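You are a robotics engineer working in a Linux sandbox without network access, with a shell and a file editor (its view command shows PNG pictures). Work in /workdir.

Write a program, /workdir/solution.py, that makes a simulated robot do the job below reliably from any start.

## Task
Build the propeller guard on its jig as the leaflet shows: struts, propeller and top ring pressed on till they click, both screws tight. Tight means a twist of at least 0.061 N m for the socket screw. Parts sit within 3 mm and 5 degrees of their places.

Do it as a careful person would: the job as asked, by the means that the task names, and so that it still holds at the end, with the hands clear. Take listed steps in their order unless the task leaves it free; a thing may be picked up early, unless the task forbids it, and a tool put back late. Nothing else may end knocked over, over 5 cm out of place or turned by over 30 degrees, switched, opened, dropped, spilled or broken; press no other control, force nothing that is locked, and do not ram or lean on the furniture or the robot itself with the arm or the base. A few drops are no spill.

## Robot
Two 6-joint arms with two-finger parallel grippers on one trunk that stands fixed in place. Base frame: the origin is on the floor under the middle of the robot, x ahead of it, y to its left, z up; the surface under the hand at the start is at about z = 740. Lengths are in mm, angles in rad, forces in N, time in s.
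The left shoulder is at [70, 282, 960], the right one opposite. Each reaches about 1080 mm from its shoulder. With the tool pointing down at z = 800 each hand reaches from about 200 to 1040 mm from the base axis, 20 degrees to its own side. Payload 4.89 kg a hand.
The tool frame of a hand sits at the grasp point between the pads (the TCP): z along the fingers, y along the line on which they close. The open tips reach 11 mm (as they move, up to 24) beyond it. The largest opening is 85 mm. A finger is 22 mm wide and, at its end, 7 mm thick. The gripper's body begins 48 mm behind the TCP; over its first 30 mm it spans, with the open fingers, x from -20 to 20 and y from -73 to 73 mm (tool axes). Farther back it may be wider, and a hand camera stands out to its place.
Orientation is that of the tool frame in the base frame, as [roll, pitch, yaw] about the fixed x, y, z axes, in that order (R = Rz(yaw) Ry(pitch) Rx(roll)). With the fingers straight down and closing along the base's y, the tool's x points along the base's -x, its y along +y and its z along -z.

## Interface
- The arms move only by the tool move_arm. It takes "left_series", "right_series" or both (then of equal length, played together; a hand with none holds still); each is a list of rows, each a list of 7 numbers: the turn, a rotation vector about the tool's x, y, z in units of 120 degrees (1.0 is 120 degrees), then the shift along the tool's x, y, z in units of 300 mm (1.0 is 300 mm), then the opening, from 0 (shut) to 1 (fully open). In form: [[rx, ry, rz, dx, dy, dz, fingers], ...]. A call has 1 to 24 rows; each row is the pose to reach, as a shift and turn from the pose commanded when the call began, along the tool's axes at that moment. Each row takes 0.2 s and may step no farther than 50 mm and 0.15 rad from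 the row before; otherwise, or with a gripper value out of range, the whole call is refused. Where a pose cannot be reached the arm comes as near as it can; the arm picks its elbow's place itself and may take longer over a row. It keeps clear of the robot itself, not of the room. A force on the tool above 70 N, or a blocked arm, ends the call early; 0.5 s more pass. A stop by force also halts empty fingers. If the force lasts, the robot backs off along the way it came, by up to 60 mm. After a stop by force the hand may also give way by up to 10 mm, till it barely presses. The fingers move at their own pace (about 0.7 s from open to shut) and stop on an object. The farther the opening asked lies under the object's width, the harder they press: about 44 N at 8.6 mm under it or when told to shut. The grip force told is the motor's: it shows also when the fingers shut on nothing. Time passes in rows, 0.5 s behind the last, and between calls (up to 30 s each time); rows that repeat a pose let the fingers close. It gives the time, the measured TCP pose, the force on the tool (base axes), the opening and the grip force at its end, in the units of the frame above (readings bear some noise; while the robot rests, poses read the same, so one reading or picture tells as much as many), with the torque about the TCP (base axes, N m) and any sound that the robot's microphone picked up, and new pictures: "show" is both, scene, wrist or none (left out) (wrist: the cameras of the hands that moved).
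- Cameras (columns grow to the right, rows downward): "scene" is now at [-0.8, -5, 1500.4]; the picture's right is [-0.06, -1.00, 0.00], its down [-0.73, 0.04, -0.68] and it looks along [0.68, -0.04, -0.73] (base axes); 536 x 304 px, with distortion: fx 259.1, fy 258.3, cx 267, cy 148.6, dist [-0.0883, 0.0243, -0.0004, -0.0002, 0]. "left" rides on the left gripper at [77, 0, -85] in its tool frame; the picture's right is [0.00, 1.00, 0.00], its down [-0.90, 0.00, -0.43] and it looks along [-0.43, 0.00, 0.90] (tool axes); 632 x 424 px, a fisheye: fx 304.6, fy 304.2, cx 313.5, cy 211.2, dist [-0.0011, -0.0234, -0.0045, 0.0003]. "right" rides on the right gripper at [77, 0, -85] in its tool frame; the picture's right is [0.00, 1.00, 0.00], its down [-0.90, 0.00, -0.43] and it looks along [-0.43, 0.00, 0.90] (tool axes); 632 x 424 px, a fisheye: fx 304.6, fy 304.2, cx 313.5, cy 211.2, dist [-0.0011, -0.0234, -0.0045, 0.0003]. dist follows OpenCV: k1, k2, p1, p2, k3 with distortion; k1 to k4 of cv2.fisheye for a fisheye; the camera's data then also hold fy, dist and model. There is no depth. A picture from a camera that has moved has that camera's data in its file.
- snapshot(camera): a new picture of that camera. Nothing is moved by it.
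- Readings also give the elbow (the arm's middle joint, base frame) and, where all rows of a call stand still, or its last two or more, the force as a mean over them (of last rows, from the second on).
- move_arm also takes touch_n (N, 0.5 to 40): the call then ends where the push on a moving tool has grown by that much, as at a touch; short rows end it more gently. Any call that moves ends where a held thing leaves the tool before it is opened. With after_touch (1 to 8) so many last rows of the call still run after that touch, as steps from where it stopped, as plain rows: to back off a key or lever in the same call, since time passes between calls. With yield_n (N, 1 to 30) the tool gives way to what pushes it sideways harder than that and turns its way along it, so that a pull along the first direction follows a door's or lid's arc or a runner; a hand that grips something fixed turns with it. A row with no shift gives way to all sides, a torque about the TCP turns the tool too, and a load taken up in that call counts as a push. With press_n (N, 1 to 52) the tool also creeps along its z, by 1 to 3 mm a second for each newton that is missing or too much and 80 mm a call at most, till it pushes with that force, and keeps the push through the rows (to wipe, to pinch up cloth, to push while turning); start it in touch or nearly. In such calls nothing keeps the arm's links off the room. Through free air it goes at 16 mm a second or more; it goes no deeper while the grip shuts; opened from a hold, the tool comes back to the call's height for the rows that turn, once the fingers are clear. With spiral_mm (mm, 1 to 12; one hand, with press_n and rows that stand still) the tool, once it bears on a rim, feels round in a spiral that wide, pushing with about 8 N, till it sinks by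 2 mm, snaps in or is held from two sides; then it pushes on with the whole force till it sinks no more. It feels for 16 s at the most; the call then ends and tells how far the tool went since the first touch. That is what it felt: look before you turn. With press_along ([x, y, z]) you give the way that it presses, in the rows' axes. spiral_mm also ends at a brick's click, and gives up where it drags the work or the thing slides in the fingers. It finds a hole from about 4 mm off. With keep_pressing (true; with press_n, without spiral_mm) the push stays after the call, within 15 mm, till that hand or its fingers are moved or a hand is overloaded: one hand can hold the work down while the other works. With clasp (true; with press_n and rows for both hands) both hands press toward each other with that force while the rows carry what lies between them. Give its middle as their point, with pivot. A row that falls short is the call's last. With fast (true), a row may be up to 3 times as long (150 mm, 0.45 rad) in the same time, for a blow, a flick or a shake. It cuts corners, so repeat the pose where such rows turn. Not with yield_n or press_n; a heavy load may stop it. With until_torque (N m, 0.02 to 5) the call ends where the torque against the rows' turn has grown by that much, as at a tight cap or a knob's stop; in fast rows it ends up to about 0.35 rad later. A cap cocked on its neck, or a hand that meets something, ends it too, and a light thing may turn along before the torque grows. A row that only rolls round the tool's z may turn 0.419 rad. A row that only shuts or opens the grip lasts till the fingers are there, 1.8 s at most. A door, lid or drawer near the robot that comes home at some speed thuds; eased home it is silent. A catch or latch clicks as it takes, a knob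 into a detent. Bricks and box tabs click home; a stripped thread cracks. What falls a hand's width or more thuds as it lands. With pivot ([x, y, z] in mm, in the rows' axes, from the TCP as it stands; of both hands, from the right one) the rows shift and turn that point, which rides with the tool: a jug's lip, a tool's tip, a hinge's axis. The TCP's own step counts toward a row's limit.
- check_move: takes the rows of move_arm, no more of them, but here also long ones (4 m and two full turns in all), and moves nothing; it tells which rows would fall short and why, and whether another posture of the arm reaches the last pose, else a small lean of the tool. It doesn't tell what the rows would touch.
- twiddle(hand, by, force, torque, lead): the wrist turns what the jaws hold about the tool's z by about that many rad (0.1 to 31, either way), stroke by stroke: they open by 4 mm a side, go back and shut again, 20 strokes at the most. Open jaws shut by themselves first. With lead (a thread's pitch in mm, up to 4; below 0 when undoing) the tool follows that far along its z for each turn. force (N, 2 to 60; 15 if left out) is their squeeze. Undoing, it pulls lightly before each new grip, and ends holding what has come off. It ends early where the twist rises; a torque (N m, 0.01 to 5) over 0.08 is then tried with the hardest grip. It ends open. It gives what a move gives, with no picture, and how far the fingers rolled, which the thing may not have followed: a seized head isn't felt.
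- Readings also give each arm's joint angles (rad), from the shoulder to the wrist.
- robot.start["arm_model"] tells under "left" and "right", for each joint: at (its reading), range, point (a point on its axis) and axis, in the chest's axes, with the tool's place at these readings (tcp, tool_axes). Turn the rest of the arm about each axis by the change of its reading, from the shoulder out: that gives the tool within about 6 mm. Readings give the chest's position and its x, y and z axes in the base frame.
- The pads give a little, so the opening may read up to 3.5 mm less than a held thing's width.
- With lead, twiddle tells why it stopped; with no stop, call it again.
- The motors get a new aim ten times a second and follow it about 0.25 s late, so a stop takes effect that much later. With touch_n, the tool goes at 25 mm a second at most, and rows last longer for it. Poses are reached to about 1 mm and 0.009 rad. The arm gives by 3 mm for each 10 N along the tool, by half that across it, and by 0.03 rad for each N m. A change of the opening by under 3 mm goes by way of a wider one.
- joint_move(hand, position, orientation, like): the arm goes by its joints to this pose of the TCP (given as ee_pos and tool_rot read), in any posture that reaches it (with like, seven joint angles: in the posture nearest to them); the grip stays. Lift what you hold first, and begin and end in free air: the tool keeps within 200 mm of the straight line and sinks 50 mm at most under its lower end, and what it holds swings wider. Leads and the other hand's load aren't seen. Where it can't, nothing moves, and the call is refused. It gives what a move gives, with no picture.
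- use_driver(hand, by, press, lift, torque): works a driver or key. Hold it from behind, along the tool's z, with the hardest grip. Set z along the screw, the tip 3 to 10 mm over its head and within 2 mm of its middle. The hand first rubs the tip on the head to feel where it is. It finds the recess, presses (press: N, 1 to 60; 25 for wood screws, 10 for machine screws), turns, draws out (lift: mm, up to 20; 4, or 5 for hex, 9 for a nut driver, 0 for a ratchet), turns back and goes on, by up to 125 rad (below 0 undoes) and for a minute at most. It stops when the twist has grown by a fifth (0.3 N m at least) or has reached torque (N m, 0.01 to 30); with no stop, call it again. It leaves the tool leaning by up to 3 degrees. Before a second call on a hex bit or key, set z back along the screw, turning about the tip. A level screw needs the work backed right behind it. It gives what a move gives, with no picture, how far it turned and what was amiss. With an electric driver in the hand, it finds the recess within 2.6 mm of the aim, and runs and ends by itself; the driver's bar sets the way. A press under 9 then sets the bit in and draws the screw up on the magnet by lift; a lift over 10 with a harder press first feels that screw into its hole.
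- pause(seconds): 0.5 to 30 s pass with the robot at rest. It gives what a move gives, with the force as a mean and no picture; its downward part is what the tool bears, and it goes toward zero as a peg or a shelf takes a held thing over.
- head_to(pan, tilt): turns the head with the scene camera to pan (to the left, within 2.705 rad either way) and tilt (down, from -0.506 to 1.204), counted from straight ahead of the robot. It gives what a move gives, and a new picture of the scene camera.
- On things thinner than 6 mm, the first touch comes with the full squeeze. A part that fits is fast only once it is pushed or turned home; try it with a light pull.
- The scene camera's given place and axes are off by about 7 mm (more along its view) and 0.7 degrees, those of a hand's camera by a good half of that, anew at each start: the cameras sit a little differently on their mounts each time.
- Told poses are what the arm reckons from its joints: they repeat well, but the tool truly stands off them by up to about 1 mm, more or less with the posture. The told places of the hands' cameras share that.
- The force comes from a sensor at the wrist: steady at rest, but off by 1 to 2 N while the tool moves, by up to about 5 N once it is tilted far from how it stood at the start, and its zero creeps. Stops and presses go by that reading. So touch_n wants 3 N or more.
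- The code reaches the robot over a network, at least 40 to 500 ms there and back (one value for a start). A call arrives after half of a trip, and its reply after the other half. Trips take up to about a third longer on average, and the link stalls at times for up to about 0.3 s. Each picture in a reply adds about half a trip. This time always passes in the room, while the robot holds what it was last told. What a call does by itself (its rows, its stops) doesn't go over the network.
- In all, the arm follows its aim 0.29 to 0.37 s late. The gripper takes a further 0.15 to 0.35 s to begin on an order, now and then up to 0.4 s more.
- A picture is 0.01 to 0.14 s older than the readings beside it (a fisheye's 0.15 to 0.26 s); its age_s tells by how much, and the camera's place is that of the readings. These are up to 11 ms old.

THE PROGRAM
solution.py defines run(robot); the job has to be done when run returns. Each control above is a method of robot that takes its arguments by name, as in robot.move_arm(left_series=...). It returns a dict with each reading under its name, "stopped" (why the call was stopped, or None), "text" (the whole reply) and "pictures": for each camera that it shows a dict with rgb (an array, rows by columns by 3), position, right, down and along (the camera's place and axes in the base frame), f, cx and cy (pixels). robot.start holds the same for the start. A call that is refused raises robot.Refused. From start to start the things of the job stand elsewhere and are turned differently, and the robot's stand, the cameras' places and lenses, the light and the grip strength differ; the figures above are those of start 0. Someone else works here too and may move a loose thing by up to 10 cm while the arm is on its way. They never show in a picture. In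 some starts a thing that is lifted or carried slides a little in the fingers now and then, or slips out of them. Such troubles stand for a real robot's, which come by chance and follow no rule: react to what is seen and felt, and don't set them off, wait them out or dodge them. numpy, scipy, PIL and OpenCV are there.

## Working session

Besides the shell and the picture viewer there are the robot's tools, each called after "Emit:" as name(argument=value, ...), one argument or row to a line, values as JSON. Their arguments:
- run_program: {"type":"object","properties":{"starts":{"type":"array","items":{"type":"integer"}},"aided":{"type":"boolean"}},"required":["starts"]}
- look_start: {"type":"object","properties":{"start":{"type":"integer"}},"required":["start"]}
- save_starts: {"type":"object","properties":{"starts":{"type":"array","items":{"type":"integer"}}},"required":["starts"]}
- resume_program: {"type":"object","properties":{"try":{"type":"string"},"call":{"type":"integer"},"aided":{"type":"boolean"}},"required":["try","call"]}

Start 0 reads:
time: 0.0
left_ee_pos: [680.9, 330.3, 1019.4]
left_tool_rot: [-3.142, 0.0, 3.141]
left_wrist_force: [0.0, 0.0, 0.0]
left_wrist_torque: [0.0, 0.0, 0.0]
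left_gripper_width: 85.1
left_grasp_force: 0.2
left_joint angles: [-0.072, 0.321, 0.0, 1.511, 1.833, 1.571, -0.072]
left_elbow: [194.9, 422.9, 1362.9]
right_ee_pos: [520.4, -208.4, 1080.8]
right_tool_rot: [-3.142, 0.0, -3.141]
right_wrist_force: [0.0, 0.0, 0.0]
right_wrist_torque: [0.0, 0.0, 0.0]
right_gripper_width: 85.1
right_grasp_force: 0.1
right_joint angles: [0.162, 0.003, 0.0, 1.726, 1.73, 1.571, 0.162]
right_elbow: [61.2, -413.0, 1384.9]
chest position: [0.0, -0.0, 960.0]
chest axes: [[1.0, 0.0, 0.0], [0.0, 1.0, 0.0], [0.0, 0.0, 1.0]]
head pan, tilt: [-0.059, 0.819]
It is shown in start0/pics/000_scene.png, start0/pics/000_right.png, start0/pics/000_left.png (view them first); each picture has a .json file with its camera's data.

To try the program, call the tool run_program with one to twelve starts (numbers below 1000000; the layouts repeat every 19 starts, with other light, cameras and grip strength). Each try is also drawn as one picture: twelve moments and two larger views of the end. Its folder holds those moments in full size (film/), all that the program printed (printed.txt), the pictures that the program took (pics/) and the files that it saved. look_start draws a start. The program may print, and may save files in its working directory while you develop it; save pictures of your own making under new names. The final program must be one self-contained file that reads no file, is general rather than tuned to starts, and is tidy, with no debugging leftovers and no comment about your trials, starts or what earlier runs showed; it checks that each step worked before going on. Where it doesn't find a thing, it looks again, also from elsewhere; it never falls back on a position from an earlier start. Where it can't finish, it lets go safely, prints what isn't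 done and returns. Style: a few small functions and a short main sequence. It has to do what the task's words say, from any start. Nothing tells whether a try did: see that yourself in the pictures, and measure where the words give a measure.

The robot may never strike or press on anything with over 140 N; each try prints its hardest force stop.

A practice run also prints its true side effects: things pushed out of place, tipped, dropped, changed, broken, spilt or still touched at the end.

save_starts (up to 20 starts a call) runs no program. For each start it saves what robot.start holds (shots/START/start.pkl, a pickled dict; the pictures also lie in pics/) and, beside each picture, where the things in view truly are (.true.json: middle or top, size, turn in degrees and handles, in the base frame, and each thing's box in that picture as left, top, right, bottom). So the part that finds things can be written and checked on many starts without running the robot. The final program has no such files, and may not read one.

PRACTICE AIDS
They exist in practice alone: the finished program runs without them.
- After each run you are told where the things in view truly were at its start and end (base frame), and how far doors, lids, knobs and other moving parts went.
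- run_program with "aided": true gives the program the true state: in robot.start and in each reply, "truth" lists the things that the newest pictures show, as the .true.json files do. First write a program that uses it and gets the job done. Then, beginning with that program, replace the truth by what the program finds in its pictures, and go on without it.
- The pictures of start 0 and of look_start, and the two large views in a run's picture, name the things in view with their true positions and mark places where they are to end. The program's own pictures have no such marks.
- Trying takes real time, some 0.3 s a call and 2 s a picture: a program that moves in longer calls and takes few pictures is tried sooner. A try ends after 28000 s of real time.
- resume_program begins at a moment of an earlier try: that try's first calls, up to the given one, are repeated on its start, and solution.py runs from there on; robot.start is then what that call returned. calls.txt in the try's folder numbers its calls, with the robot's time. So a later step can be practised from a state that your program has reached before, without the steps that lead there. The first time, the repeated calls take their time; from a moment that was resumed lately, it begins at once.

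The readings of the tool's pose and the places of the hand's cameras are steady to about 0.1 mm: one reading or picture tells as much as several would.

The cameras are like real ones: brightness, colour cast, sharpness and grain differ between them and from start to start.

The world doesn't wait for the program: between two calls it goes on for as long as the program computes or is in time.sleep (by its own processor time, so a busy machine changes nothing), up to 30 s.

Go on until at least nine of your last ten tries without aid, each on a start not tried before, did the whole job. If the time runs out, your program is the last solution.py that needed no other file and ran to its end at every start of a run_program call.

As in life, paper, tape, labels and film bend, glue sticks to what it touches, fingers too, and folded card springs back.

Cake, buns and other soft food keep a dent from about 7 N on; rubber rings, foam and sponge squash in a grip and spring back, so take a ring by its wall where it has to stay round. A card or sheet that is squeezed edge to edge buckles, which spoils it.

```bash
cd /workdir; ls -laR . | head -50; cat start0/pics/*.json; nproc; free -g; python3 -c "import cv2, scipy, numpy; print(cv2.__version__, scipy.__version__, numpy.__version__)"; python3 --version
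```

```text
.:
total 16
drwxr-xr-x  4 agent agent 4096 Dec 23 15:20 .
drwxr-xr-x 22 root  root  4096 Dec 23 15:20 ..
drwxr-xr-x  2 agent agent 4096 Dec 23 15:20 pics
drwxr-xr-x  3 agent agent 4096 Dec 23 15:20 start0

./pics:
total 8
drwxr-xr-x 2 agent agent 4096 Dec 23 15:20 .
drwxr-xr-x 4 agent agent 4096 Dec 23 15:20 ..

./start0:
total 12
drwxr-xr-x 3 agent agent 4096 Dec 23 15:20 .
drwxr-xr-x 4 agent agent 4096 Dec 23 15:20 ..
drwxr-xr-x 2 agent agent 4096 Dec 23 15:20 pics

./start0/pics:
total 1044
drwxr-xr-x 2 agent agent   4096 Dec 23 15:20 .
drwxr-xr-x 3 agent agent   4096 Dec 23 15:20 ..
-rw-r--r-- 1 agent agent    271 Jan  1  1970 000_left.json
-rw-r--r-- 1 agent agent 407877 Jan  1  1970 000_left.png
-rw-r--r-- 1 agent agent    273 Jan  1  1970 000_right.json
-rw-r--r-- 1 agent agent 384562 Jan  1  1970 000_right.png
-rw-r--r-- 1 agent agent    275 Jan  1  1970 000_scene.json
-rw-r--r-- 1 agent agent 249871 Jan  1  1970 000_scene.png
{"position": [604.6, 330.4, 1104.8], "right": [-0.0009, 1.0, 0.0011], "down": [0.9027, 0.0004, 0.4304], "along": [0.4304, 0.0013, -0.9027], "f": 304.6, "cx": 313.5, "cy": 211.2, "fy": 304.2, "dist": [-0.0011, -0.0234, -0.0045, 0.0003], "model": "fisheye", "age_s": 0.241}{"position": [443.6, -207.3, 1166.0], "right": [-0.0007, 1.0, 0.0016], "down": [0.9025, -0.0001, 0.4307], "along": [0.4307, 0.0017, -0.9025], "f": 304.6, "cx": 313.5, "cy": 211.2, "fy": 304.2, "dist": [-0.0011, -0.0234, -0.0045, 0.0003], "model": "fisheye", "age_s": 0.185}{"position": [-0.8, -5.0, 1500.4], "right": [-0.0588, -0.9983, 0.0], "down": [-0.7285, 0.0429, -0.6837], "along": [0.6825, -0.0402, -0.7298], "f": 259.1, "cx": 267.0, "cy": 148.6, "fy": 258.3, "dist": [-0.0883, 0.0243, -0.0004, -0.0002, 0], "model": "radial", "age_s": 0.036}2
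               total        used        free      shared  buff/cache   available
Mem:               3           0           3           0           0           3
Swap:              0           0           0
4.12.0 1.16.1 2.3.5
Python 3.13.15
```

View /workdir/start0/pics/000_scene.png

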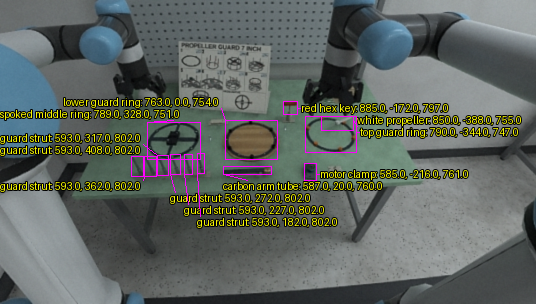

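View /workdir/start0/pics/000_right.png

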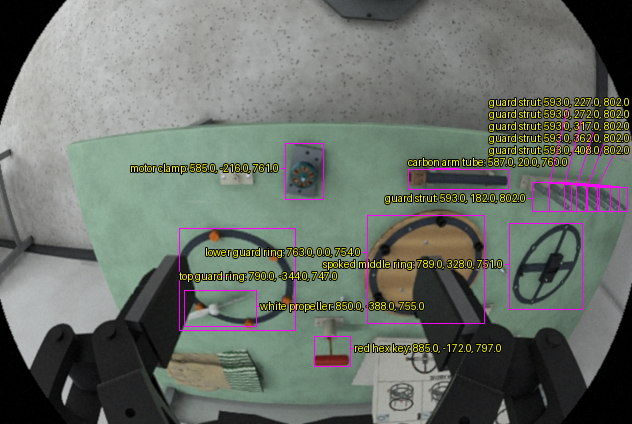

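View /workdir/start0/pics/000_left.png

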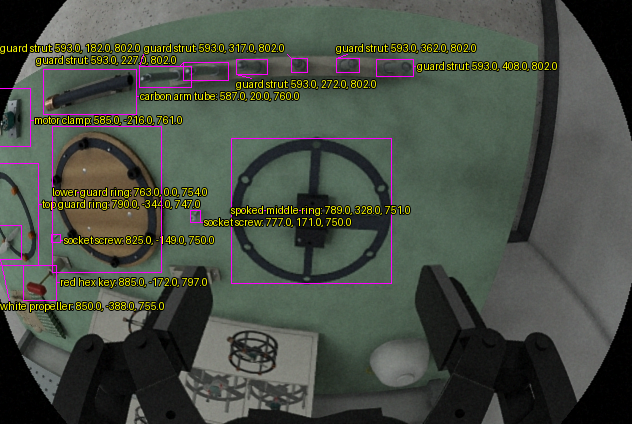

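Emit:
save_starts(
  starts=[0,1,2,3,4,5,6,7,8,9,10,11,12,13,14,15,16,17,18],
)

```text
shots/0: start.pkl, pics/000_scene.true.json, pics/000_right.true.json, pics/000_left.true.json
shots/1: start.pkl, pics/000_scene.true.json, pics/000_right.true.json, pics/000_left.true.json
shots/2: start.pkl, pics/000_scene.true.json, pics/000_right.true.json, pics/000_left.true.json
shots/3: start.pkl, pics/000_scene.true.json, pics/000_right.true.json, pics/000_left.true.json
shots/4: start.pkl, pics/000_scene.true.json, pics/000_right.true.json, pics/000_left.true.json
shots/5: start.pkl, pics/000_scene.true.json, pics/000_right.true.json, pics/000_left.true.json
shots/6: start.pkl, pics/000_scene.true.json, pics/000_right.true.json, pics/000_left.true.json
shots/7: start.pkl, pics/000_scene.true.json, pics/000_right.true.json, pics/000_left.true.json
shots/8: start.pkl, pics/000_scene.true.json, pics/000_right.true.json, pics/000_left.true.json
shots/9: start.pkl, pics/000_scene.true.json, pics/000_right.true.json, pics/000_left.true.json
shots/10: start.pkl, pics/000_scene.true.json, pics/000_right.true.json, pics/000_left.true.json
shots/11: start.pkl, pics/000_scene.true.json, pics/000_right.true.json, pics/000_left.true.json
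shots/12: start.pkl, pics/000_scene.true.json, pics/000_right.true.json, pics/000_left.true.json
shots/13: start.pkl, pics/000_scene.true.json, pics/000_right.true.json, pics/000_left.true.json
shots/14: start.pkl, pics/000_scene.true.json, pics/000_right.true.json, pics/000_left.true.json
shots/15: start.pkl, pics/000_scene.true.json, pics/000_right.true.json, pics/000_left.true.json
shots/16: start.pkl, pics/000_scene.true.json, pics/000_right.true.json, pics/000_left.true.json
shots/17: start.pkl, pics/000_scene.true.json, pics/000_right.true.json, pics/000_left.true.json
shots/18: start.pkl, pics/000_scene.true.json, pics/000_right.true.json, pics/000_left.true.json
```

```bash
cd /workdir; ls -la shots/0 shots/0/pics; cat shots/0/pics/000_scene.true.json; echo; cat shots/0/pics/000_left.true.json; echo; python3 -c "
import pickle
d=pickle.load(open('shots/0/start.pkl','rb'))
for k,v in d.items():
    if k=='pictures':
        for c,p in v.items():
            print(c,{a:(b if a!='rgb' else b.shape) for a,b in p.items()})
    else: print(k,':',v)
"
```

```text
shots/0:
total 2068
drwxr-xr-x  3 agent agent    4096 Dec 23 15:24 .
drwxr-xr-x 21 agent agent    4096 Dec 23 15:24 ..
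drwxr-xr-x  2 agent agent    4096 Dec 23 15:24 pics
-rw-r--r--  1 agent agent 2101681 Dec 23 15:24 start.pkl

shots/0/pics:
total 1028
drwxr-xr-x 2 agent agent   4096 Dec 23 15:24 .
drwxr-xr-x 3 agent agent   4096 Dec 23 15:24 ..
-rw-r--r-- 1 agent agent    271 Jan  1  1970 000_left.json
-rw-r--r-- 1 agent agent 405706 Jan  1  1970 000_left.png
-rw-r--r-- 1 agent agent   2593 Jan  1  1970 000_left.true.json
-rw-r--r-- 1 agent agent    273 Jan  1  1970 000_right.json
-rw-r--r-- 1 agent agent 374914 Jan  1  1970 000_right.png
-rw-r--r-- 1 agent agent   2560 Jan  1  1970 000_right.true.json
-rw-r--r-- 1 agent agent    275 Jan  1  1970 000_scene.json
-rw-r--r-- 1 agent agent 232798 Jan  1  1970 000_scene.png
-rw-r--r-- 1 agent agent   2560 Jan  1  1970 000_scene.true.json
{"time_s": 0.0, "things": [{"name": "spoked middle ring", "centre": [789.0, 328.0, 751.0], "size": [215.0, 220.0, 22.0], "yaw": -94.0, "tilt": 0, "foot_top_z": [740.0, 762.0], "box": [147, 122, 200, 159]}, {"name": "carbon arm tube", "centre": [587.0, 20.0, 760.0], "size": [170.0, 24.0, 24.0], "yaw": -90.0, "tilt": 4, "foot_top_z": [747.0, 773.0], "box": [223, 166, 271, 174]}, {"name": "motor clamp", "centre": [585.0, -216.0, 761.0], "size": [40.0, 72.0, 43.0], "yaw": -101.0, "tilt": 0, "foot_top_z": [740.0, 783.0], "box": [304, 163, 316, 180]}, {"name": "guard strut", "centre": [593.0, 408.0, 802.0], "size": [13.0, 13.0, 110.0], "yaw": -90.0, "tilt": 0, "foot_top_z": [747.0, 857.0], "box": [131, 156, 143, 176]}, {"name": "guard strut", "centre": [593.0, 362.0, 802.0], "size": [13.0, 13.0, 110.0], "yaw": -90.0, "tilt": 0, "foot_top_z": [747.0, 857.0], "box": [144, 156, 156, 176]}, {"name": "guard strut", "centre": [593.0, 317.0, 802.0], "size": [13.0, 13.0, 110.0], "yaw": -90.0, "tilt": 0, "foot_top_z": [747.0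, 857.0], "box": [157, 155, 168, 175]}, {"name": "guard strut", "centre": [593.0, 272.0, 802.0], "size": [13.0, 13.0, 110.0], "yaw": -90.0, "tilt": 0, "foot_top_z": [747.0, 857.0], "box": [170, 154, 180, 174]}, {"name": "guard strut", "centre": [593.0, 227.0, 802.0], "size": [13.0, 13.0, 110.0], "yaw": -90.0, "tilt": 0, "foot_top_z": [747.0, 857.0], "box": [184, 154, 192, 174]}, {"name": "guard strut", "centre": [593.0, 182.0, 802.0], "size": [13.0, 13.0, 110.0], "yaw": -90.0, "tilt": 0, "foot_top_z": [747.0, 857.0], "box": [197, 153, 204, 173]}, {"name": "socket screw", "centre": [825.0, -149.0, 750.0], "size": [8.0, 8.0, 21.0], "yaw": -173.0, "tilt": 0, "foot_top_z": [740.0, 761.0]}, {"name": "socket screw", "centre": [777.0, 171.0, 750.0], "size": [8.0, 8.0, 21.0], "yaw": 120.0, "tilt": 0, "foot_top_z": [740.0, 761.0]}, {"name": "white propeller", "centre": [850.0, -388.0, 755.0], "size": [178.0, 20.0, 17.0], "yaw": 113.0, "tilt": 30, "foot_top_z": [734.0, 775.0], "box": [321, 116, 353, 130]}, {"name": "top guard ring", "centre": [790.0, -344.0, 747.0], "size": [215.0, 220.0, 14.0], "yaw": -81.0, "tilt": 0, "foot_top_z": [740.0, 753.0], "box": [305, 116, 356, 152]}, {"name": "lower guard ring", "centre": [763.0, 0.0, 754.0], "size": [215.0, 220.0, 12.0], "yaw": -90.0, "tilt": 0, "foot_top_z": [748.0, 760.0], "box": [225, 120, 277, 159]}, {"name": "red hex key", "centre": [885.0, -172.0, 797.0], "size": [60.0, 16.0, 103.0], "yaw": -90.0, "tilt": 1, "foot_top_z": [745.0, 848.0], "box": [283, 101, 297, 114]}]}
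{"time_s": 0.0, "things": [{"name": "spoked middle ring", "centre": [789.0, 328.0, 751.0], "size": [215.0, 220.0, 22.0], "yaw": -94.0, "tilt": 0, "foot_top_z": [740.0, 762.0], "box": [231, 138, 391, 283]}, {"name": "carbon arm tube", "centre": [587.0, 20.0, 760.0], "size": [170.0, 24.0, 24.0], "yaw": -90.0, "tilt": 4, "foot_top_z": [747.0, 773.0], "box": [43, 69, 136, 114]}, {"name": "motor clamp", "centre": [585.0, -216.0, 761.0], "size": [40.0, 72.0, 43.0], "yaw": -101.0, "tilt": 0, "foot_top_z": [740.0, 783.0], "box": [-3, 88, 30, 146]}, {"name": "guard strut", "centre": [593.0, 408.0, 802.0], "size": [13.0, 13.0, 110.0], "yaw": -90.0, "tilt": 0, "foot_top_z": [747.0, 857.0], "box": [376, 59, 413, 76]}, {"name": "guard strut", "centre": [593.0, 362.0, 802.0], "size": [13.0, 13.0, 110.0], "yaw": -90.0, "tilt": 0, "foot_top_z": [747.0, 857.0], "box": [336, 58, 359, 72]}, {"name": "guard strut", "centre": [593.0, 317.0, 802.0], "size": [13.0, 13.0, 110.0], "yaw": -90.0, "tilt": 0, "foot_top_z": [747.0, 857.0], "box": [291, 58, 307, 72]}, {"name": "guard strut", "centre": [593.0, 272.0, 802.0], "size": [13.0, 13.0, 110.0], "yaw": -90.0, "tilt": 0, "foot_top_z": [747.0, 857.0], "box": [236, 59, 267, 74]}, {"name": "guard strut", "centre": [593.0, 227.0, 802.0], "size": [13.0, 13.0, 110.0], "yaw": -90.0, "tilt": 0, "foot_top_z": [747.0, 857.0], "box": [183, 62, 228, 80]}, {"name": "guard strut", "centre": [593.0, 182.0, 802.0], "size": [13.0, 13.0, 110.0], "yaw": -90.0, "tilt": 0, "foot_top_z": [747.0, 857.0], "box": [139, 66, 191, 87]}, {"name": "socket screw", "centre": [825.0, -149.0, 750.0], "size": [8.0, 8.0, 21.0], "yaw": -173.0, "tilt": 0, "foot_top_z": [740.0, 761.0], "box": [51, 234, 60, 242]}, {"name": "socket screw", "centre": [777.0, 171.0, 750.0], "size": [8.0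, 8.0, 21.0], "yaw": 120.0, "tilt": 0, "foot_top_z": [740.0, 761.0], "box": [190, 210, 200, 222]}, {"name": "white propeller", "centre": [850.0, -388.0, 755.0], "size": [178.0, 20.0, 17.0], "yaw": 113.0, "tilt": 30, "foot_top_z": [734.0, 775.0], "box": [-3, 225, 21, 259]}, {"name": "top guard ring", "centre": [790.0, -344.0, 747.0], "size": [215.0, 220.0, 14.0], "yaw": -81.0, "tilt": 0, "foot_top_z": [740.0, 753.0], "box": [-10, 163, 38, 265]}, {"name": "lower guard ring", "centre": [763.0, 0.0, 754.0], "size": [215.0, 220.0, 12.0], "yaw": -90.0, "tilt": 0, "foot_top_z": [748.0, 760.0], "box": [52, 126, 161, 272]}, {"name": "red hex key", "centre": [885.0, -172.0, 797.0], "size": [60.0, 16.0, 103.0], "yaw": -90.0, "tilt": 1, "foot_top_z": [745.0, 848.0], "box": [23, 265, 56, 300]}]}
stopped : None
text : time: 0.0
left_ee_pos: [680.9, 330.3, 1019.4]
left_tool_rot: [-3.142, 0.0, 3.141]
left_wrist_force: [0.0, 0.0, 0.0]
left_wrist_torque: [0.0, 0.0, 0.0]
left_gripper_width: 85.1
left_grasp_force: 0.2
left_joint angles: [-0.072, 0.321, 0.0, 1.511, 1.833, 1.571, -0.072]
left_elbow: [194.9, 422.9, 1362.9]
right_ee_pos: [520.4, -208.4, 1080.8]
right_tool_rot: [-3.142, 0.0, -3.141]
right_wrist_force: [0.0, 0.0, 0.0]
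right_wrist_torque: [0.0, 0.0, 0.0]
right_gripper_width: 85.1
right_grasp_force: 0.1
right_joint angles: [0.162, 0.003, 0.0, 1.726, 1.73, 1.571, 0.162]
right_elbow: [61.2, -413.0, 1384.9]
chest position: [0.0, -0.0, 960.0]
chest axes: [[1.0, 0.0, 0.0], [0.0, 1.0, 0.0], [0.0, 0.0, 1.0]]
head pan, tilt: [-0.059, 0.819]
time : 0.0
left_ee_pos : [680.9, 330.3, 1019.4]
left_tool_rot : [-3.142, 0.0, 3.141]
left_wrist_force : [0.0, 0.0, 0.0]
left_wrist_torque : [0.0, 0.0, 0.0]
left_gripper_width : 85.1
left_grasp_force : 0.2
left_joint angles : [-0.072, 0.321, 0.0, 1.511, 1.833, 1.571, -0.072]
left_elbow : [194.9, 422.9, 1362.9]
right_ee_pos : [520.4, -208.4, 1080.8]
right_tool_rot : [-3.142, 0.0, -3.141]
right_wrist_force : [0.0, 0.0, 0.0]
right_wrist_torque : [0.0, 0.0, 0.0]
right_gripper_width : 85.1
right_grasp_force : 0.1
right_joint angles : [0.162, 0.003, 0.0, 1.726, 1.73, 1.571, 0.162]
right_elbow : [61.2, -413.0, 1384.9]
chest position : [0.0, -0.0, 960.0]
chest axes : [[1.0, 0.0, 0.0], [0.0, 1.0, 0.0], [0.0, 0.0, 1.0]]
head pan, tilt : [-0.059, 0.819]
scene {'position': array([-8.0000e-01, -5.0000e+00,  1.5004e+03]), 'right': array([-0.0588, -0.9983,  0.    ]), 'down': array([-0.7285,  0.0429, -0.6837]), 'along': array([ 0.6825, -0.0402, -0.7298]), 'f': 259.1, 'cx': 267.0, 'cy': 148.6, 'fy': 258.3, 'dist': array([-0.0883,  0.0243, -0.0004, -0.0002,  0.    ]), 'model': 'radial', 'age_s': 0.036, 'rgb': (304, 536, 3)}
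right {'position': array([ 443.6, -207.3, 1166. ]), 'right': array([-7.0e-04,  1.0e+00,  1.6e-03]), 'down': array([ 9.025e-01, -1.000e-04,  4.307e-01]), 'along': array([ 0.4307,  0.0017, -0.9025]), 'f': 304.6, 'cx': 313.5, 'cy': 211.2, 'fy': 304.2, 'dist': array([-0.0011, -0.0234, -0.0045,  0.0003]), 'model': 'fisheye', 'age_s': 0.185, 'rgb': (424, 632, 3)}
left {'position': array([ 604.6,  330.4, 1104.8]), 'right': array([-9.0e-04,  1.0e+00,  1.1e-03]), 'down': array([9.027e-01, 4.000e-04, 4.304e-01]), 'along': array([ 0.4304,  0.0013, -0.9027]), 'f': 304.6, 'cx': 313.5, 'cy': 211.2, 'fy': 304.2, 'dist': array([-0.0011, -0.0234, -0.0045,  0.0003]), 'model': 'fisheye', 'age_s': 0.241, 'rgb': (424, 632, 3)}
arm_model : {'left': {'at': [-0.07191, 0.32184, 0.0, 1.5118, 1.83347, 1.57062, -0.07121], 'range': [[-2.96706, 2.96706], [-1.65806, 1.95477], [0.0, 0.0], [0.03491, 2.86234], [-1.15192, 4.76475], [-2.96706, 2.96706], [-3.05433, 3.05433]], 'point': [[60.0, 420.0, 0.0], [69.9, 282.4, 0.0], [69.9, 282.4, 0.0], [194.6, 422.7, 403.2], [572.1, 449.8, 301.3], [581.3, 323.2, 301.3], [681.0, 330.3, 201.3]], 'axis': [[0.0, 0.0, -1.0], [-0.0718, 0.9974, 0.0], [0.0, 0.0, 0.0], [-0.0718, 0.9974, 0.0], [0.0718, -0.9974, 0.0], [0.9974, 0.0718, -0.0003], [0.0003, 0.0001, 1.0]], 'slides': [False, False, False, False, False, False, False], 'tcp': [680.9, 330.3, 59.2], 'tool_axes': [[-1.0, -0.0006, 0.0003], [-0.0006, 1.0, -0.0001], [-0.0003, -0.0001, -1.0]]}, 'right': {'at': [0.16319, 0.00401, 0.0, 1.72596, 1.7298, 1.57027, 0.16319], 'range': [[-2.96706, 2.96706], [-1.65806, 1.95477], [0.0, 0.0], [0.03491, 2.86234], [-1.15192, 4.76475], [-2.96706, 2.96706], [-3.05433, 3.05433]], 'point': [[60.0, -420.0, 0.0], [37.6, -283.8, 0.0], [37.6, -283.8, 0.0], [60.6, -412.8, 425.0], [442.5, -349.9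, 362.9], [421.8, -224.6, 362.9], [520.5, -208.3, 262.9]], 'axis': [[0.0, 0.0, 1.0], [-0.1625, 0.9867, 0.0], [0.0, 0.0, 0.0], [-0.1625, 0.9867, 0.0], [0.1625, -0.9867, 0.0], [-0.9867, -0.1625, 0.0002], [-0.0002, 0.0004, -1.0]], 'slides': [False, False, False, False, False, False, False], 'tcp': [520.4, -208.3, 120.8], 'tool_axes': [[-1.0, -0.0001, 0.0002], [-0.0001, 1.0, 0.0004], [-0.0002, 0.0004, -1.0]]}}
```

```bash
cd /workdir; python3 -c "
import json
for s in range(19):
    things={}
    d=json.load(open(f'shots/{s}/pics/000_scene.true.json'))
    print('start',s)
    for t in d['things']:
        print('   ',t['name'],t['centre'],t['size'],t['yaw'],t['tilt'],t['foot_top_z'], {k:v for k,v in t.items() if k not in ('name','centre','size','yaw','tilt','foot_top_z','box')} or '')
" | head -150
python3 -c "
from PIL import Image
W=Image.new('RGB',(536*4,304*5))
for s in range(19):
    W.paste(Image.open(f'/workdir/shots/{s}/pics/000_scene.png'),((s%4)*536,(s//4)*304))
W.save('/tmp/all_scene.png')
"
```

```text
start 0
    spoked middle ring [789.0, 328.0, 751.0] [215.0, 220.0, 22.0] -94.0 0 [740.0, 762.0] 
    carbon arm tube [587.0, 20.0, 760.0] [170.0, 24.0, 24.0] -90.0 4 [747.0, 773.0] 
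    motor clamp [585.0, -216.0, 761.0] [40.0, 72.0, 43.0] -101.0 0 [740.0, 783.0] 
    guard strut [593.0, 408.0, 802.0] [13.0, 13.0, 110.0] -90.0 0 [747.0, 857.0] 
    guard strut [593.0, 362.0, 802.0] [13.0, 13.0, 110.0] -90.0 0 [747.0, 857.0] 
    guard strut [593.0, 317.0, 802.0] [13.0, 13.0, 110.0] -90.0 0 [747.0, 857.0] 
    guard strut [593.0, 272.0, 802.0] [13.0, 13.0, 110.0] -90.0 0 [747.0, 857.0] 
    guard strut [593.0, 227.0, 802.0] [13.0, 13.0, 110.0] -90.0 0 [747.0, 857.0] 
    guard strut [593.0, 182.0, 802.0] [13.0, 13.0, 110.0] -90.0 0 [747.0, 857.0] 
    socket screw [825.0, -149.0, 750.0] [8.0, 8.0, 21.0] -173.0 0 [740.0, 761.0] 
    socket screw [777.0, 171.0, 750.0] [8.0, 8.0, 21.0] 120.0 0 [740.0, 761.0] 
    white propeller [850.0, -388.0, 755.0] [178.0, 20.0, 17.0] 113.0 30 [734.0, 775.0] 
    top guard ring [790.0, -344.0, 747.0] [215.0, 220.0, 14.0] -81.0 0 [740.0, 753.0] 
    lower guard ring [763.0, 0.0, 754.0] [215.0, 220.0, 12.0] -90.0 0 [748.0, 760.0] 
    red hex key [885.0, -172.0, 797.0] [60.0, 16.0, 103.0] -90.0 1 [745.0, 848.0] 
start 1
    spoked middle ring [719.0, 375.0, 751.0] [215.0, 220.0, 22.0] 72.0 0 [740.0, 762.0] 
    carbon arm tube [537.0, 70.0, 760.0] [170.0, 24.0, 24.0] -90.0 4 [747.0, 773.0] 
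    motor clamp [532.0, -90.0, 761.0] [40.0, 72.0, 43.0] 148.0 0 [740.0, 783.0] 
    guard strut [543.0, 458.0, 802.0] [13.0, 13.0, 110.0] -90.0 0 [747.0, 857.0] 
    guard strut [543.0, 412.0, 802.0] [13.0, 13.0, 110.0] -90.0 0 [747.0, 857.0] 
    guard strut [543.0, 367.0, 802.0] [13.0, 13.0, 110.0] -90.0 0 [747.0, 857.0] 
    guard strut [543.0, 322.0, 802.0] [13.0, 13.0, 110.0] -90.0 0 [747.0, 857.0] 
    guard strut [543.0, 277.0, 802.0] [13.0, 13.0, 110.0] -90.0 0 [747.0, 857.0] 
    guard strut [543.0, 232.0, 802.0] [13.0, 13.0, 110.0] -90.0 0 [747.0, 857.0] 
    socket screw [756.0, 183.0, 750.0] [8.0, 8.0, 21.0] 48.0 0 [740.0, 761.0] 
    white propeller [576.0, -294.0, 748.0] [178.0, 20.0, 17.0] 74.0 0 [740.0, 757.0] 
    top guard ring [708.0, -313.0, 747.0] [215.0, 220.0, 14.0] -116.0 0 [740.0, 753.0] 
    lower guard ring [713.0, 50.0, 754.0] [215.0, 220.0, 12.0] -90.0 0 [748.0, 760.0] 
    red hex key [835.0, -122.0, 797.0] [60.0, 16.0, 103.0] -90.0 1 [745.0, 848.0] 
start 2
    spoked middle ring [623.0, 216.0, 751.0] [215.0, 220.0, 22.0] 77.0 0 [740.0, 762.0] 
    carbon arm tube [438.0, -130.0, 760.0] [170.0, 24.0, 24.0] -90.0 4 [747.0, 773.0] 
    motor clamp [573.0, -344.0, 761.0] [40.0, 72.0, 43.0] -99.0 0 [740.0, 783.0] 
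    guard strut [443.0, 258.0, 802.0] [13.0, 13.0, 110.0] -90.0 0 [747.0, 857.0] 
    guard strut [443.0, 213.0, 802.0] [13.0, 13.0, 110.0] -90.0 0 [747.0, 857.0] 
    guard strut [443.0, 168.0, 802.0] [13.0, 13.0, 110.0] -90.0 0 [747.0, 857.0] 
    guard strut [443.0, 123.0, 802.0] [13.0, 13.0, 110.0] -90.0 0 [747.0, 857.0] 
    guard strut [443.0, 78.0, 802.0] [13.0, 13.0, 110.0] -90.0 0 [747.0, 857.0] 
    guard strut [443.0, 33.0, 802.0] [13.0, 13.0, 110.0] -90.0 0 [747.0, 857.0] 
    socket screw [671.0, -286.0, 750.0] [8.0, 8.0, 21.0] -57.0 0 [740.0, 761.0] 
    socket screw [521.0, 12.0, 750.0] [8.0, 8.0, 21.0] -16.0 0 [740.0, 761.0] 
    white propeller [386.0, -328.0, 748.0] [178.0, 20.0, 17.0] -85.0 0 [740.0, 757.0] 
    top guard ring [641.0, -538.0, 747.0] [215.0, 220.0, 14.0] -177.0 0 [740.0, 753.0] 
    red hex key [735.0, -322.0, 797.0] [60.0, 16.0, 103.0] -90.0 1 [745.0, 848.0] 
    lower guard ring [613.0, -150.0, 754.0] [215.0, 220.0, 12.0] -90.0 0 [748.0, 760.0] 
    dust mask [948.0, 350.0, 772.0] [122.0, 116.0, 63.0] -90.0 0 [740.0, 803.0] 
start 3
    spoked middle ring [735.0, 184.0, 751.0] [215.0, 220.0, 22.0] -89.0 0 [740.0, 762.0] 
    carbon arm tube [623.0, -67.0, 750.0] [170.0, 24.0, 24.0] -91.0 2 [736.0, 765.0] 
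    motor clamp [628.0, -268.0, 761.0] [40.0, 72.0, 43.0] 164.0 0 [740.0, 783.0] 
    guard strut [593.0, 308.0, 802.0] [13.0, 13.0, 110.0] -90.0 0 [747.0, 857.0] 
    guard strut [593.0, 262.0, 802.0] [13.0, 13.0, 110.0] -90.0 0 [747.0, 857.0] 
    guard strut [593.0, 217.0, 802.0] [13.0, 13.0, 110.0] -90.0 0 [747.0, 857.0] 
    guard strut [593.0, 172.0, 802.0] [13.0, 13.0, 110.0] -90.0 0 [747.0, 857.0] 
    guard strut [593.0, 127.0, 802.0] [13.0, 13.0, 110.0] -90.0 0 [747.0, 857.0] 
    guard strut [593.0, 82.0, 802.0] [13.0, 13.0, 110.0] -90.0 0 [747.0, 857.0] 
    socket screw [899.0, 189.0, 750.0] [8.0, 8.0, 21.0] -175.0 0 [740.0, 761.0] 
    socket screw [677.0, 54.0, 750.0] [8.0, 8.0, 21.0] -118.0 0 [740.0, 761.0] 
    white propeller [763.0, -463.0, 748.0] [178.0, 20.0, 17.0] 117.0 0 [740.0, 757.0] 
    top guard ring [787.0, -476.0, 747.0] [215.0, 220.0, 14.0] -69.0 0 [740.0, 753.0] 
    red hex key [885.0, -272.0, 797.0] [60.0, 16.0, 103.0] -90.0 1 [745.0, 848.0] 
    lower guard ring [763.0, -100.0, 754.0] [215.0, 220.0, 12.0] -90.0 0 [748.0, 760.0] 
start 4
    spoked middle ring [670.0, 381.0, 751.0] [215.0, 220.0, 22.0] -88.0 0 [740.0, 762.0] 
    carbon arm tube [487.0, 70.0, 760.0] [170.0, 24.0, 24.0] -90.0 4 [747.0, 773.0] 
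    motor clamp [484.0, -143.0, 761.0] [40.0, 72.0, 43.0] 10.0 0 [740.0, 783.0] 
    guard strut [493.0, 458.0, 802.0] [13.0, 13.0, 110.0] -90.0 0 [747.0, 857.0] 
    guard strut [493.0, 412.0, 802.0] [13.0, 13.0, 110.0] -90.0 0 [747.0, 857.0] 
    guard strut [493.0, 367.0, 802.0] [13.0, 13.0, 110.0] -90.0 0 [747.0, 857.0] 
    guard strut [493.0, 322.0, 802.0] [13.0, 13.0, 110.0] -90.0 0 [747.0, 857.0] 
    guard strut [493.0, 277.0, 802.0] [13.0, 13.0, 110.0] -90.0 0 [747.0, 857.0] 
    guard strut [493.0, 232.0, 802.0] [13.0, 13.0, 110.0] -90.0 0 [747.0, 857.0] 
    socket screw [601.0, 216.0, 750.0] [8.0, 8.0, 21.0] 46.0 0 [740.0, 761.0] 
    socket screw [698.0, 213.0, 750.0] [8.0, 8.0, 21.0] -121.0 0 [740.0, 761.0] 
    white propeller [702.0, -271.0, 748.0] [178.0, 20.0, 17.0] 120.0 0 [740.0, 757.0] 
    top guard ring [676.0, -286.0, 747.0] [215.0, 220.0, 14.0] -82.0 0 [740.0, 753.0] 
    red hex key [785.0, -122.0, 797.0] [60.0, 16.0, 103.0] -90.0 1 [745.0, 848.0] 
    lower guard ring [663.0, 50.0, 754.0] [215.0, 220.0, 12.0] -90.0 0 [748.0, 760.0] 
start 5
    spoked middle ring [733.0, 140.0, 751.0] [215.0, 220.0, 22.0] -90.0 0 [740.0, 762.0] 
    carbon arm tube [567.0, -112.0, 750.0] [170.0, 24.0, 24.0] -90.0 2 [736.0, 765.0] 
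    motor clamp [581.0, -247.0, 761.0] [40.0, 72.0, 43.0] -66.0 0 [740.0, 783.0] 
    guard strut [593.0, 308.0, 802.0] [13.0, 13.0, 110.0] -90.0 0 [747.0, 857.0] 
    guard strut [593.0, 262.0, 802.0] [13.0, 13.0, 110.0] -90.0 0 [747.0, 857.0] 
    guard strut [593.0, 217.0, 802.0] [13.0, 13.0, 110.0] -90.0 0 [747.0, 857.0] 
    guard strut [593.0, 172.0, 802.0] [13.0, 13.0, 110.0] -90.0 0 [747.0, 857.0] 
    guard strut [593.0, 127.0, 802.0] [13.0, 13.0, 110.0] -90.0 0 [747.0, 857.0] 
    guard strut [593.0, 82.0, 802.0] [13.0, 13.0, 110.0] -90.0 0 [747.0, 857.0] 
    socket screw [877.0, 157.0, 750.0] [8.0, 8.0, 21.0] -149.0 0 [740.0, 761.0] 
    socket screw [546.0, 23.0, 750.0] [8.0, 8.0, 21.0] -18.0 0 [740.0, 761.0] 
    white propeller [675.0, -380.0, 754.0] [178.0, 20.0, 17.0] 81.0 25 [734.0, 775.0] 
    top guard ring [743.0, -440.0, 747.0] [215.0, 220.0, 14.0] -90.0 0 [740.0, 753.0] 
    red hex key [885.0, -272.0, 797.0] [60.0, 16.0, 103.0] -90.0 1 [745.0, 848.0] 
    lower guard ring [763.0, -100.0, 754.0] [215.0, 220.0, 12.0] -90.0 0 [748.0, 760.0] 
start 6
    spoked middle ring [722.0, 311.0, 751.0] [215.0, 220.0, 22.0] 176.0 0 [740.0, 762.0] 
    carbon arm tube [487.0, -30.0, 760.0] [170.0, 24.0, 24.0] -90.0 4 [747.0, 773.0] 
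    motor clamp [478.0, -236.0, 761.0] [40.0, 72.0, 43.0] -176.0 0 [740.0, 783.0] 
    guard strut [493.0, 358.0, 802.0] [13.0, 13.0, 110.0] -90.0 0 [747.0, 857.0] 
    guard strut [493.0, 312.0, 802.0] [13.0, 13.0, 110.0] -90.0 0 [747.0, 857.0] 
    guard strut [493.0, 267.0, 802.0] [13.0, 13.0, 110.0] -90.0 0 [747.0, 857.0] 
    guard strut [493.0, 222.0, 802.0] [13.0, 13.0, 110.0] -90.0 0 [747.0, 857.0] 
    guard strut [493.0, 177.0, 802.0] [13.0, 13.0, 110.0] -90.0 0 [747.0, 857.0] 
    guard strut [493.0, 132.0, 802.0] [13.0, 13.0, 110.0] -90.0 0 [747.0, 857.0] 
    socket screw [641.0, 127.0, 750.0] [8.0, 8.0, 21.0] -25.0 0 [740.0, 761.0] 
    socket screw [691.0, -209.0, 750.0] [8.0, 8.0, 21.0] 133.0 0 [740.0, 761.0] 
    white propeller [692.0, -369.0, 748.0] [178.0, 20.0, 17.0] -127.0 0 [740.0, 757.0] 
    top guard ring [640.0, -367.0, 747.0] [215.0, 220.0, 14.0] -93.0 0 [740.0, 753.0] 
    red hex key [785.0, -222.0, 797.0] [60.0, 16.0, 103.0] -90.0 1 [745.0, 848.0] 
    lower guard ring [663.0, -50.0, 754.0] [215.0, 220.0, 12.0] -90.0 0 [748.0, 760.0] 
    leaflet [988.0, -68.0, 873.0] [420.0, 193.0, 265.0] -99.0 0 [740.0, 1005.0] 
start 7
    spoked middle ring [643.0, 155.0, 751.0] [215.0, 220.0, 22.0] -97.0 0 [740.0, 762.0] 
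    carbon arm tube [451.0, 74.0, 750.0] [170.0, 24.0, 24.0] 87.0 2 [736.0, 765.0] 
    motor clamp [503.0, -319.0, 761.0] [40.0, 72.0, 43.0] -17.0 0 [740.0, 783.0] 
    guard strut [493.0, 308.0, 802.0] [13.0, 13.0, 110.0] -90.0 0 [747.0, 857.0] 
    guard strut [493.0, 262.0, 802.0] [13.0, 13.0, 110.0] -90.0 0 [747.0, 857.0] 
    guard strut [493.0, 217.0, 802.0] [13.0, 13.0, 110.0] -90.0 0 [747.0, 857.0] 
    guard strut [493.0, 172.0, 802.0] [13.0, 13.0, 110.0] -90.0 0 [747.0, 857.0] 
    guard strut [493.0, 127.0, 802.0] [13.0, 13.0, 110.0] -90.0 0 [747.0, 857.0] 
    guard strut [493.0, 82.0, 802.0] [13.0, 13.0, 110.0] -90.0 0 [747.0, 857.0] 
    socket screw [835.0, 4.0, 750.0] [8.0, 8.0, 21.0] 102.0 0 [740.0, 761.0] 
    socket screw [731.0, -277.0, 750.0] [8.0, 8.0, 21.0] 18.0 0 [740.0, 761.0] 
    white propeller [606.0, -383.0, 751.0] [178.0, 20.0, 17.0] 109.0 5 [735.0, 766.0] 
    top guard ring [676.0, -438.0, 747.0] [215.0, 220.0, 14.0] -85.0 0 [740.0, 753.0] 
    red hex key [785.0, -272.0, 797.0] [60.0, 16.0, 103.0] -90.0 1 [745.0, 848.0] 
    lower guard ring [663.0, -100.0, 754.0] [215.0, 220.0, 12.0] -90.0 0 [748.0, 760.0] 
start 8
    spoked middle ring [785.0, 368.0, 751.0] [215.0, 220.0, 22.0] 104.0 0 [740.0, 762.0] 
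    carbon arm tube [662.0, -171.0, 750.0] [170.0, 24.0, 24.0] -176.0 2 [736.0, 765.0] 
    motor clamp [549.0, -265.0, 761.0] [40.0, 72.0, 43.0] -8.0 0 [740.0, 783.0] 
    guard strut [593.0, 408.0, 802.0] [13.0, 13.0, 110.0] -90.0 0 [747.0, 857.0] 
    guard strut [593.0, 362.0, 802.0] [13.0, 13.0, 110.0] -90.0 0 [747.0, 857.0] 
    guard strut [593.0, 317.0, 802.0] [13.0, 13.0, 110.0] -90.0 0 [747.0, 857.0] 
    guard strut [593.0, 272.0, 802.0] [13.0, 13.0, 110.0] -90.0 0 [747.0, 857.0] 
    guard strut [593.0, 227.0, 802.0] [13.0, 13.0, 110.0] -90.0 0 [747.0, 857.0] 
    guard strut [593.0, 182.0, 802.0] [13.0, 13.0, 110.0] -90.0 0 [747.0, 857.0] 
    socket screw [770.0, 209.0, 750.0] [8.0, 8.0, 21.0] 164.0 0 [740.0, 761.0] 
    socket screw [771.0, -157.0, 750.0] [8.0, 8.0, 21.0] -108.0 0 [740.0, 761.0] 
    white propeller [804.0, -335.0, 749.0] [178.0, 20.0, 17.0] -41.0 1 [739.0, 758.0] 
    top guard ring [723.0, -313.0, 747.0] [215.0, 220.0, 14.0] -90.0 0 [740.0, 753.0] 
    lower guard ring [763.0, 0.0, 754.0] [215.0, 220.0, 12.0] -90.0 0 [748.0, 760.0] 
    red hex key [885.0, -172.0, 797.0] [60.0, 16.0, 103.0] -90.0 1 [745.0, 848.0] 
start 9
    spoked middle ring [673.0, 339.0, 751.0] [215.0, 220.0, 22.0] -8.0 0 [740.0, 762.0] 
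    carbon arm tube [487.0, 20.0, 760.0] [170.0, 24.0, 24.0] -90.0 4 [747.0, 773.0] 
    motor clamp [480.0, -144.0, 761.0] [40.0, 72.0, 43.0] 154.0 0 [740.0, 783.0] 
    guard strut [493.0, 408.0, 802.0] [13.0, 13.0, 110.0] -90.0 0 [747.0, 857.0] Exception ignored on flushing sys.stdout:
BrokenPipeError: [Errno 32] Broken pipe
```

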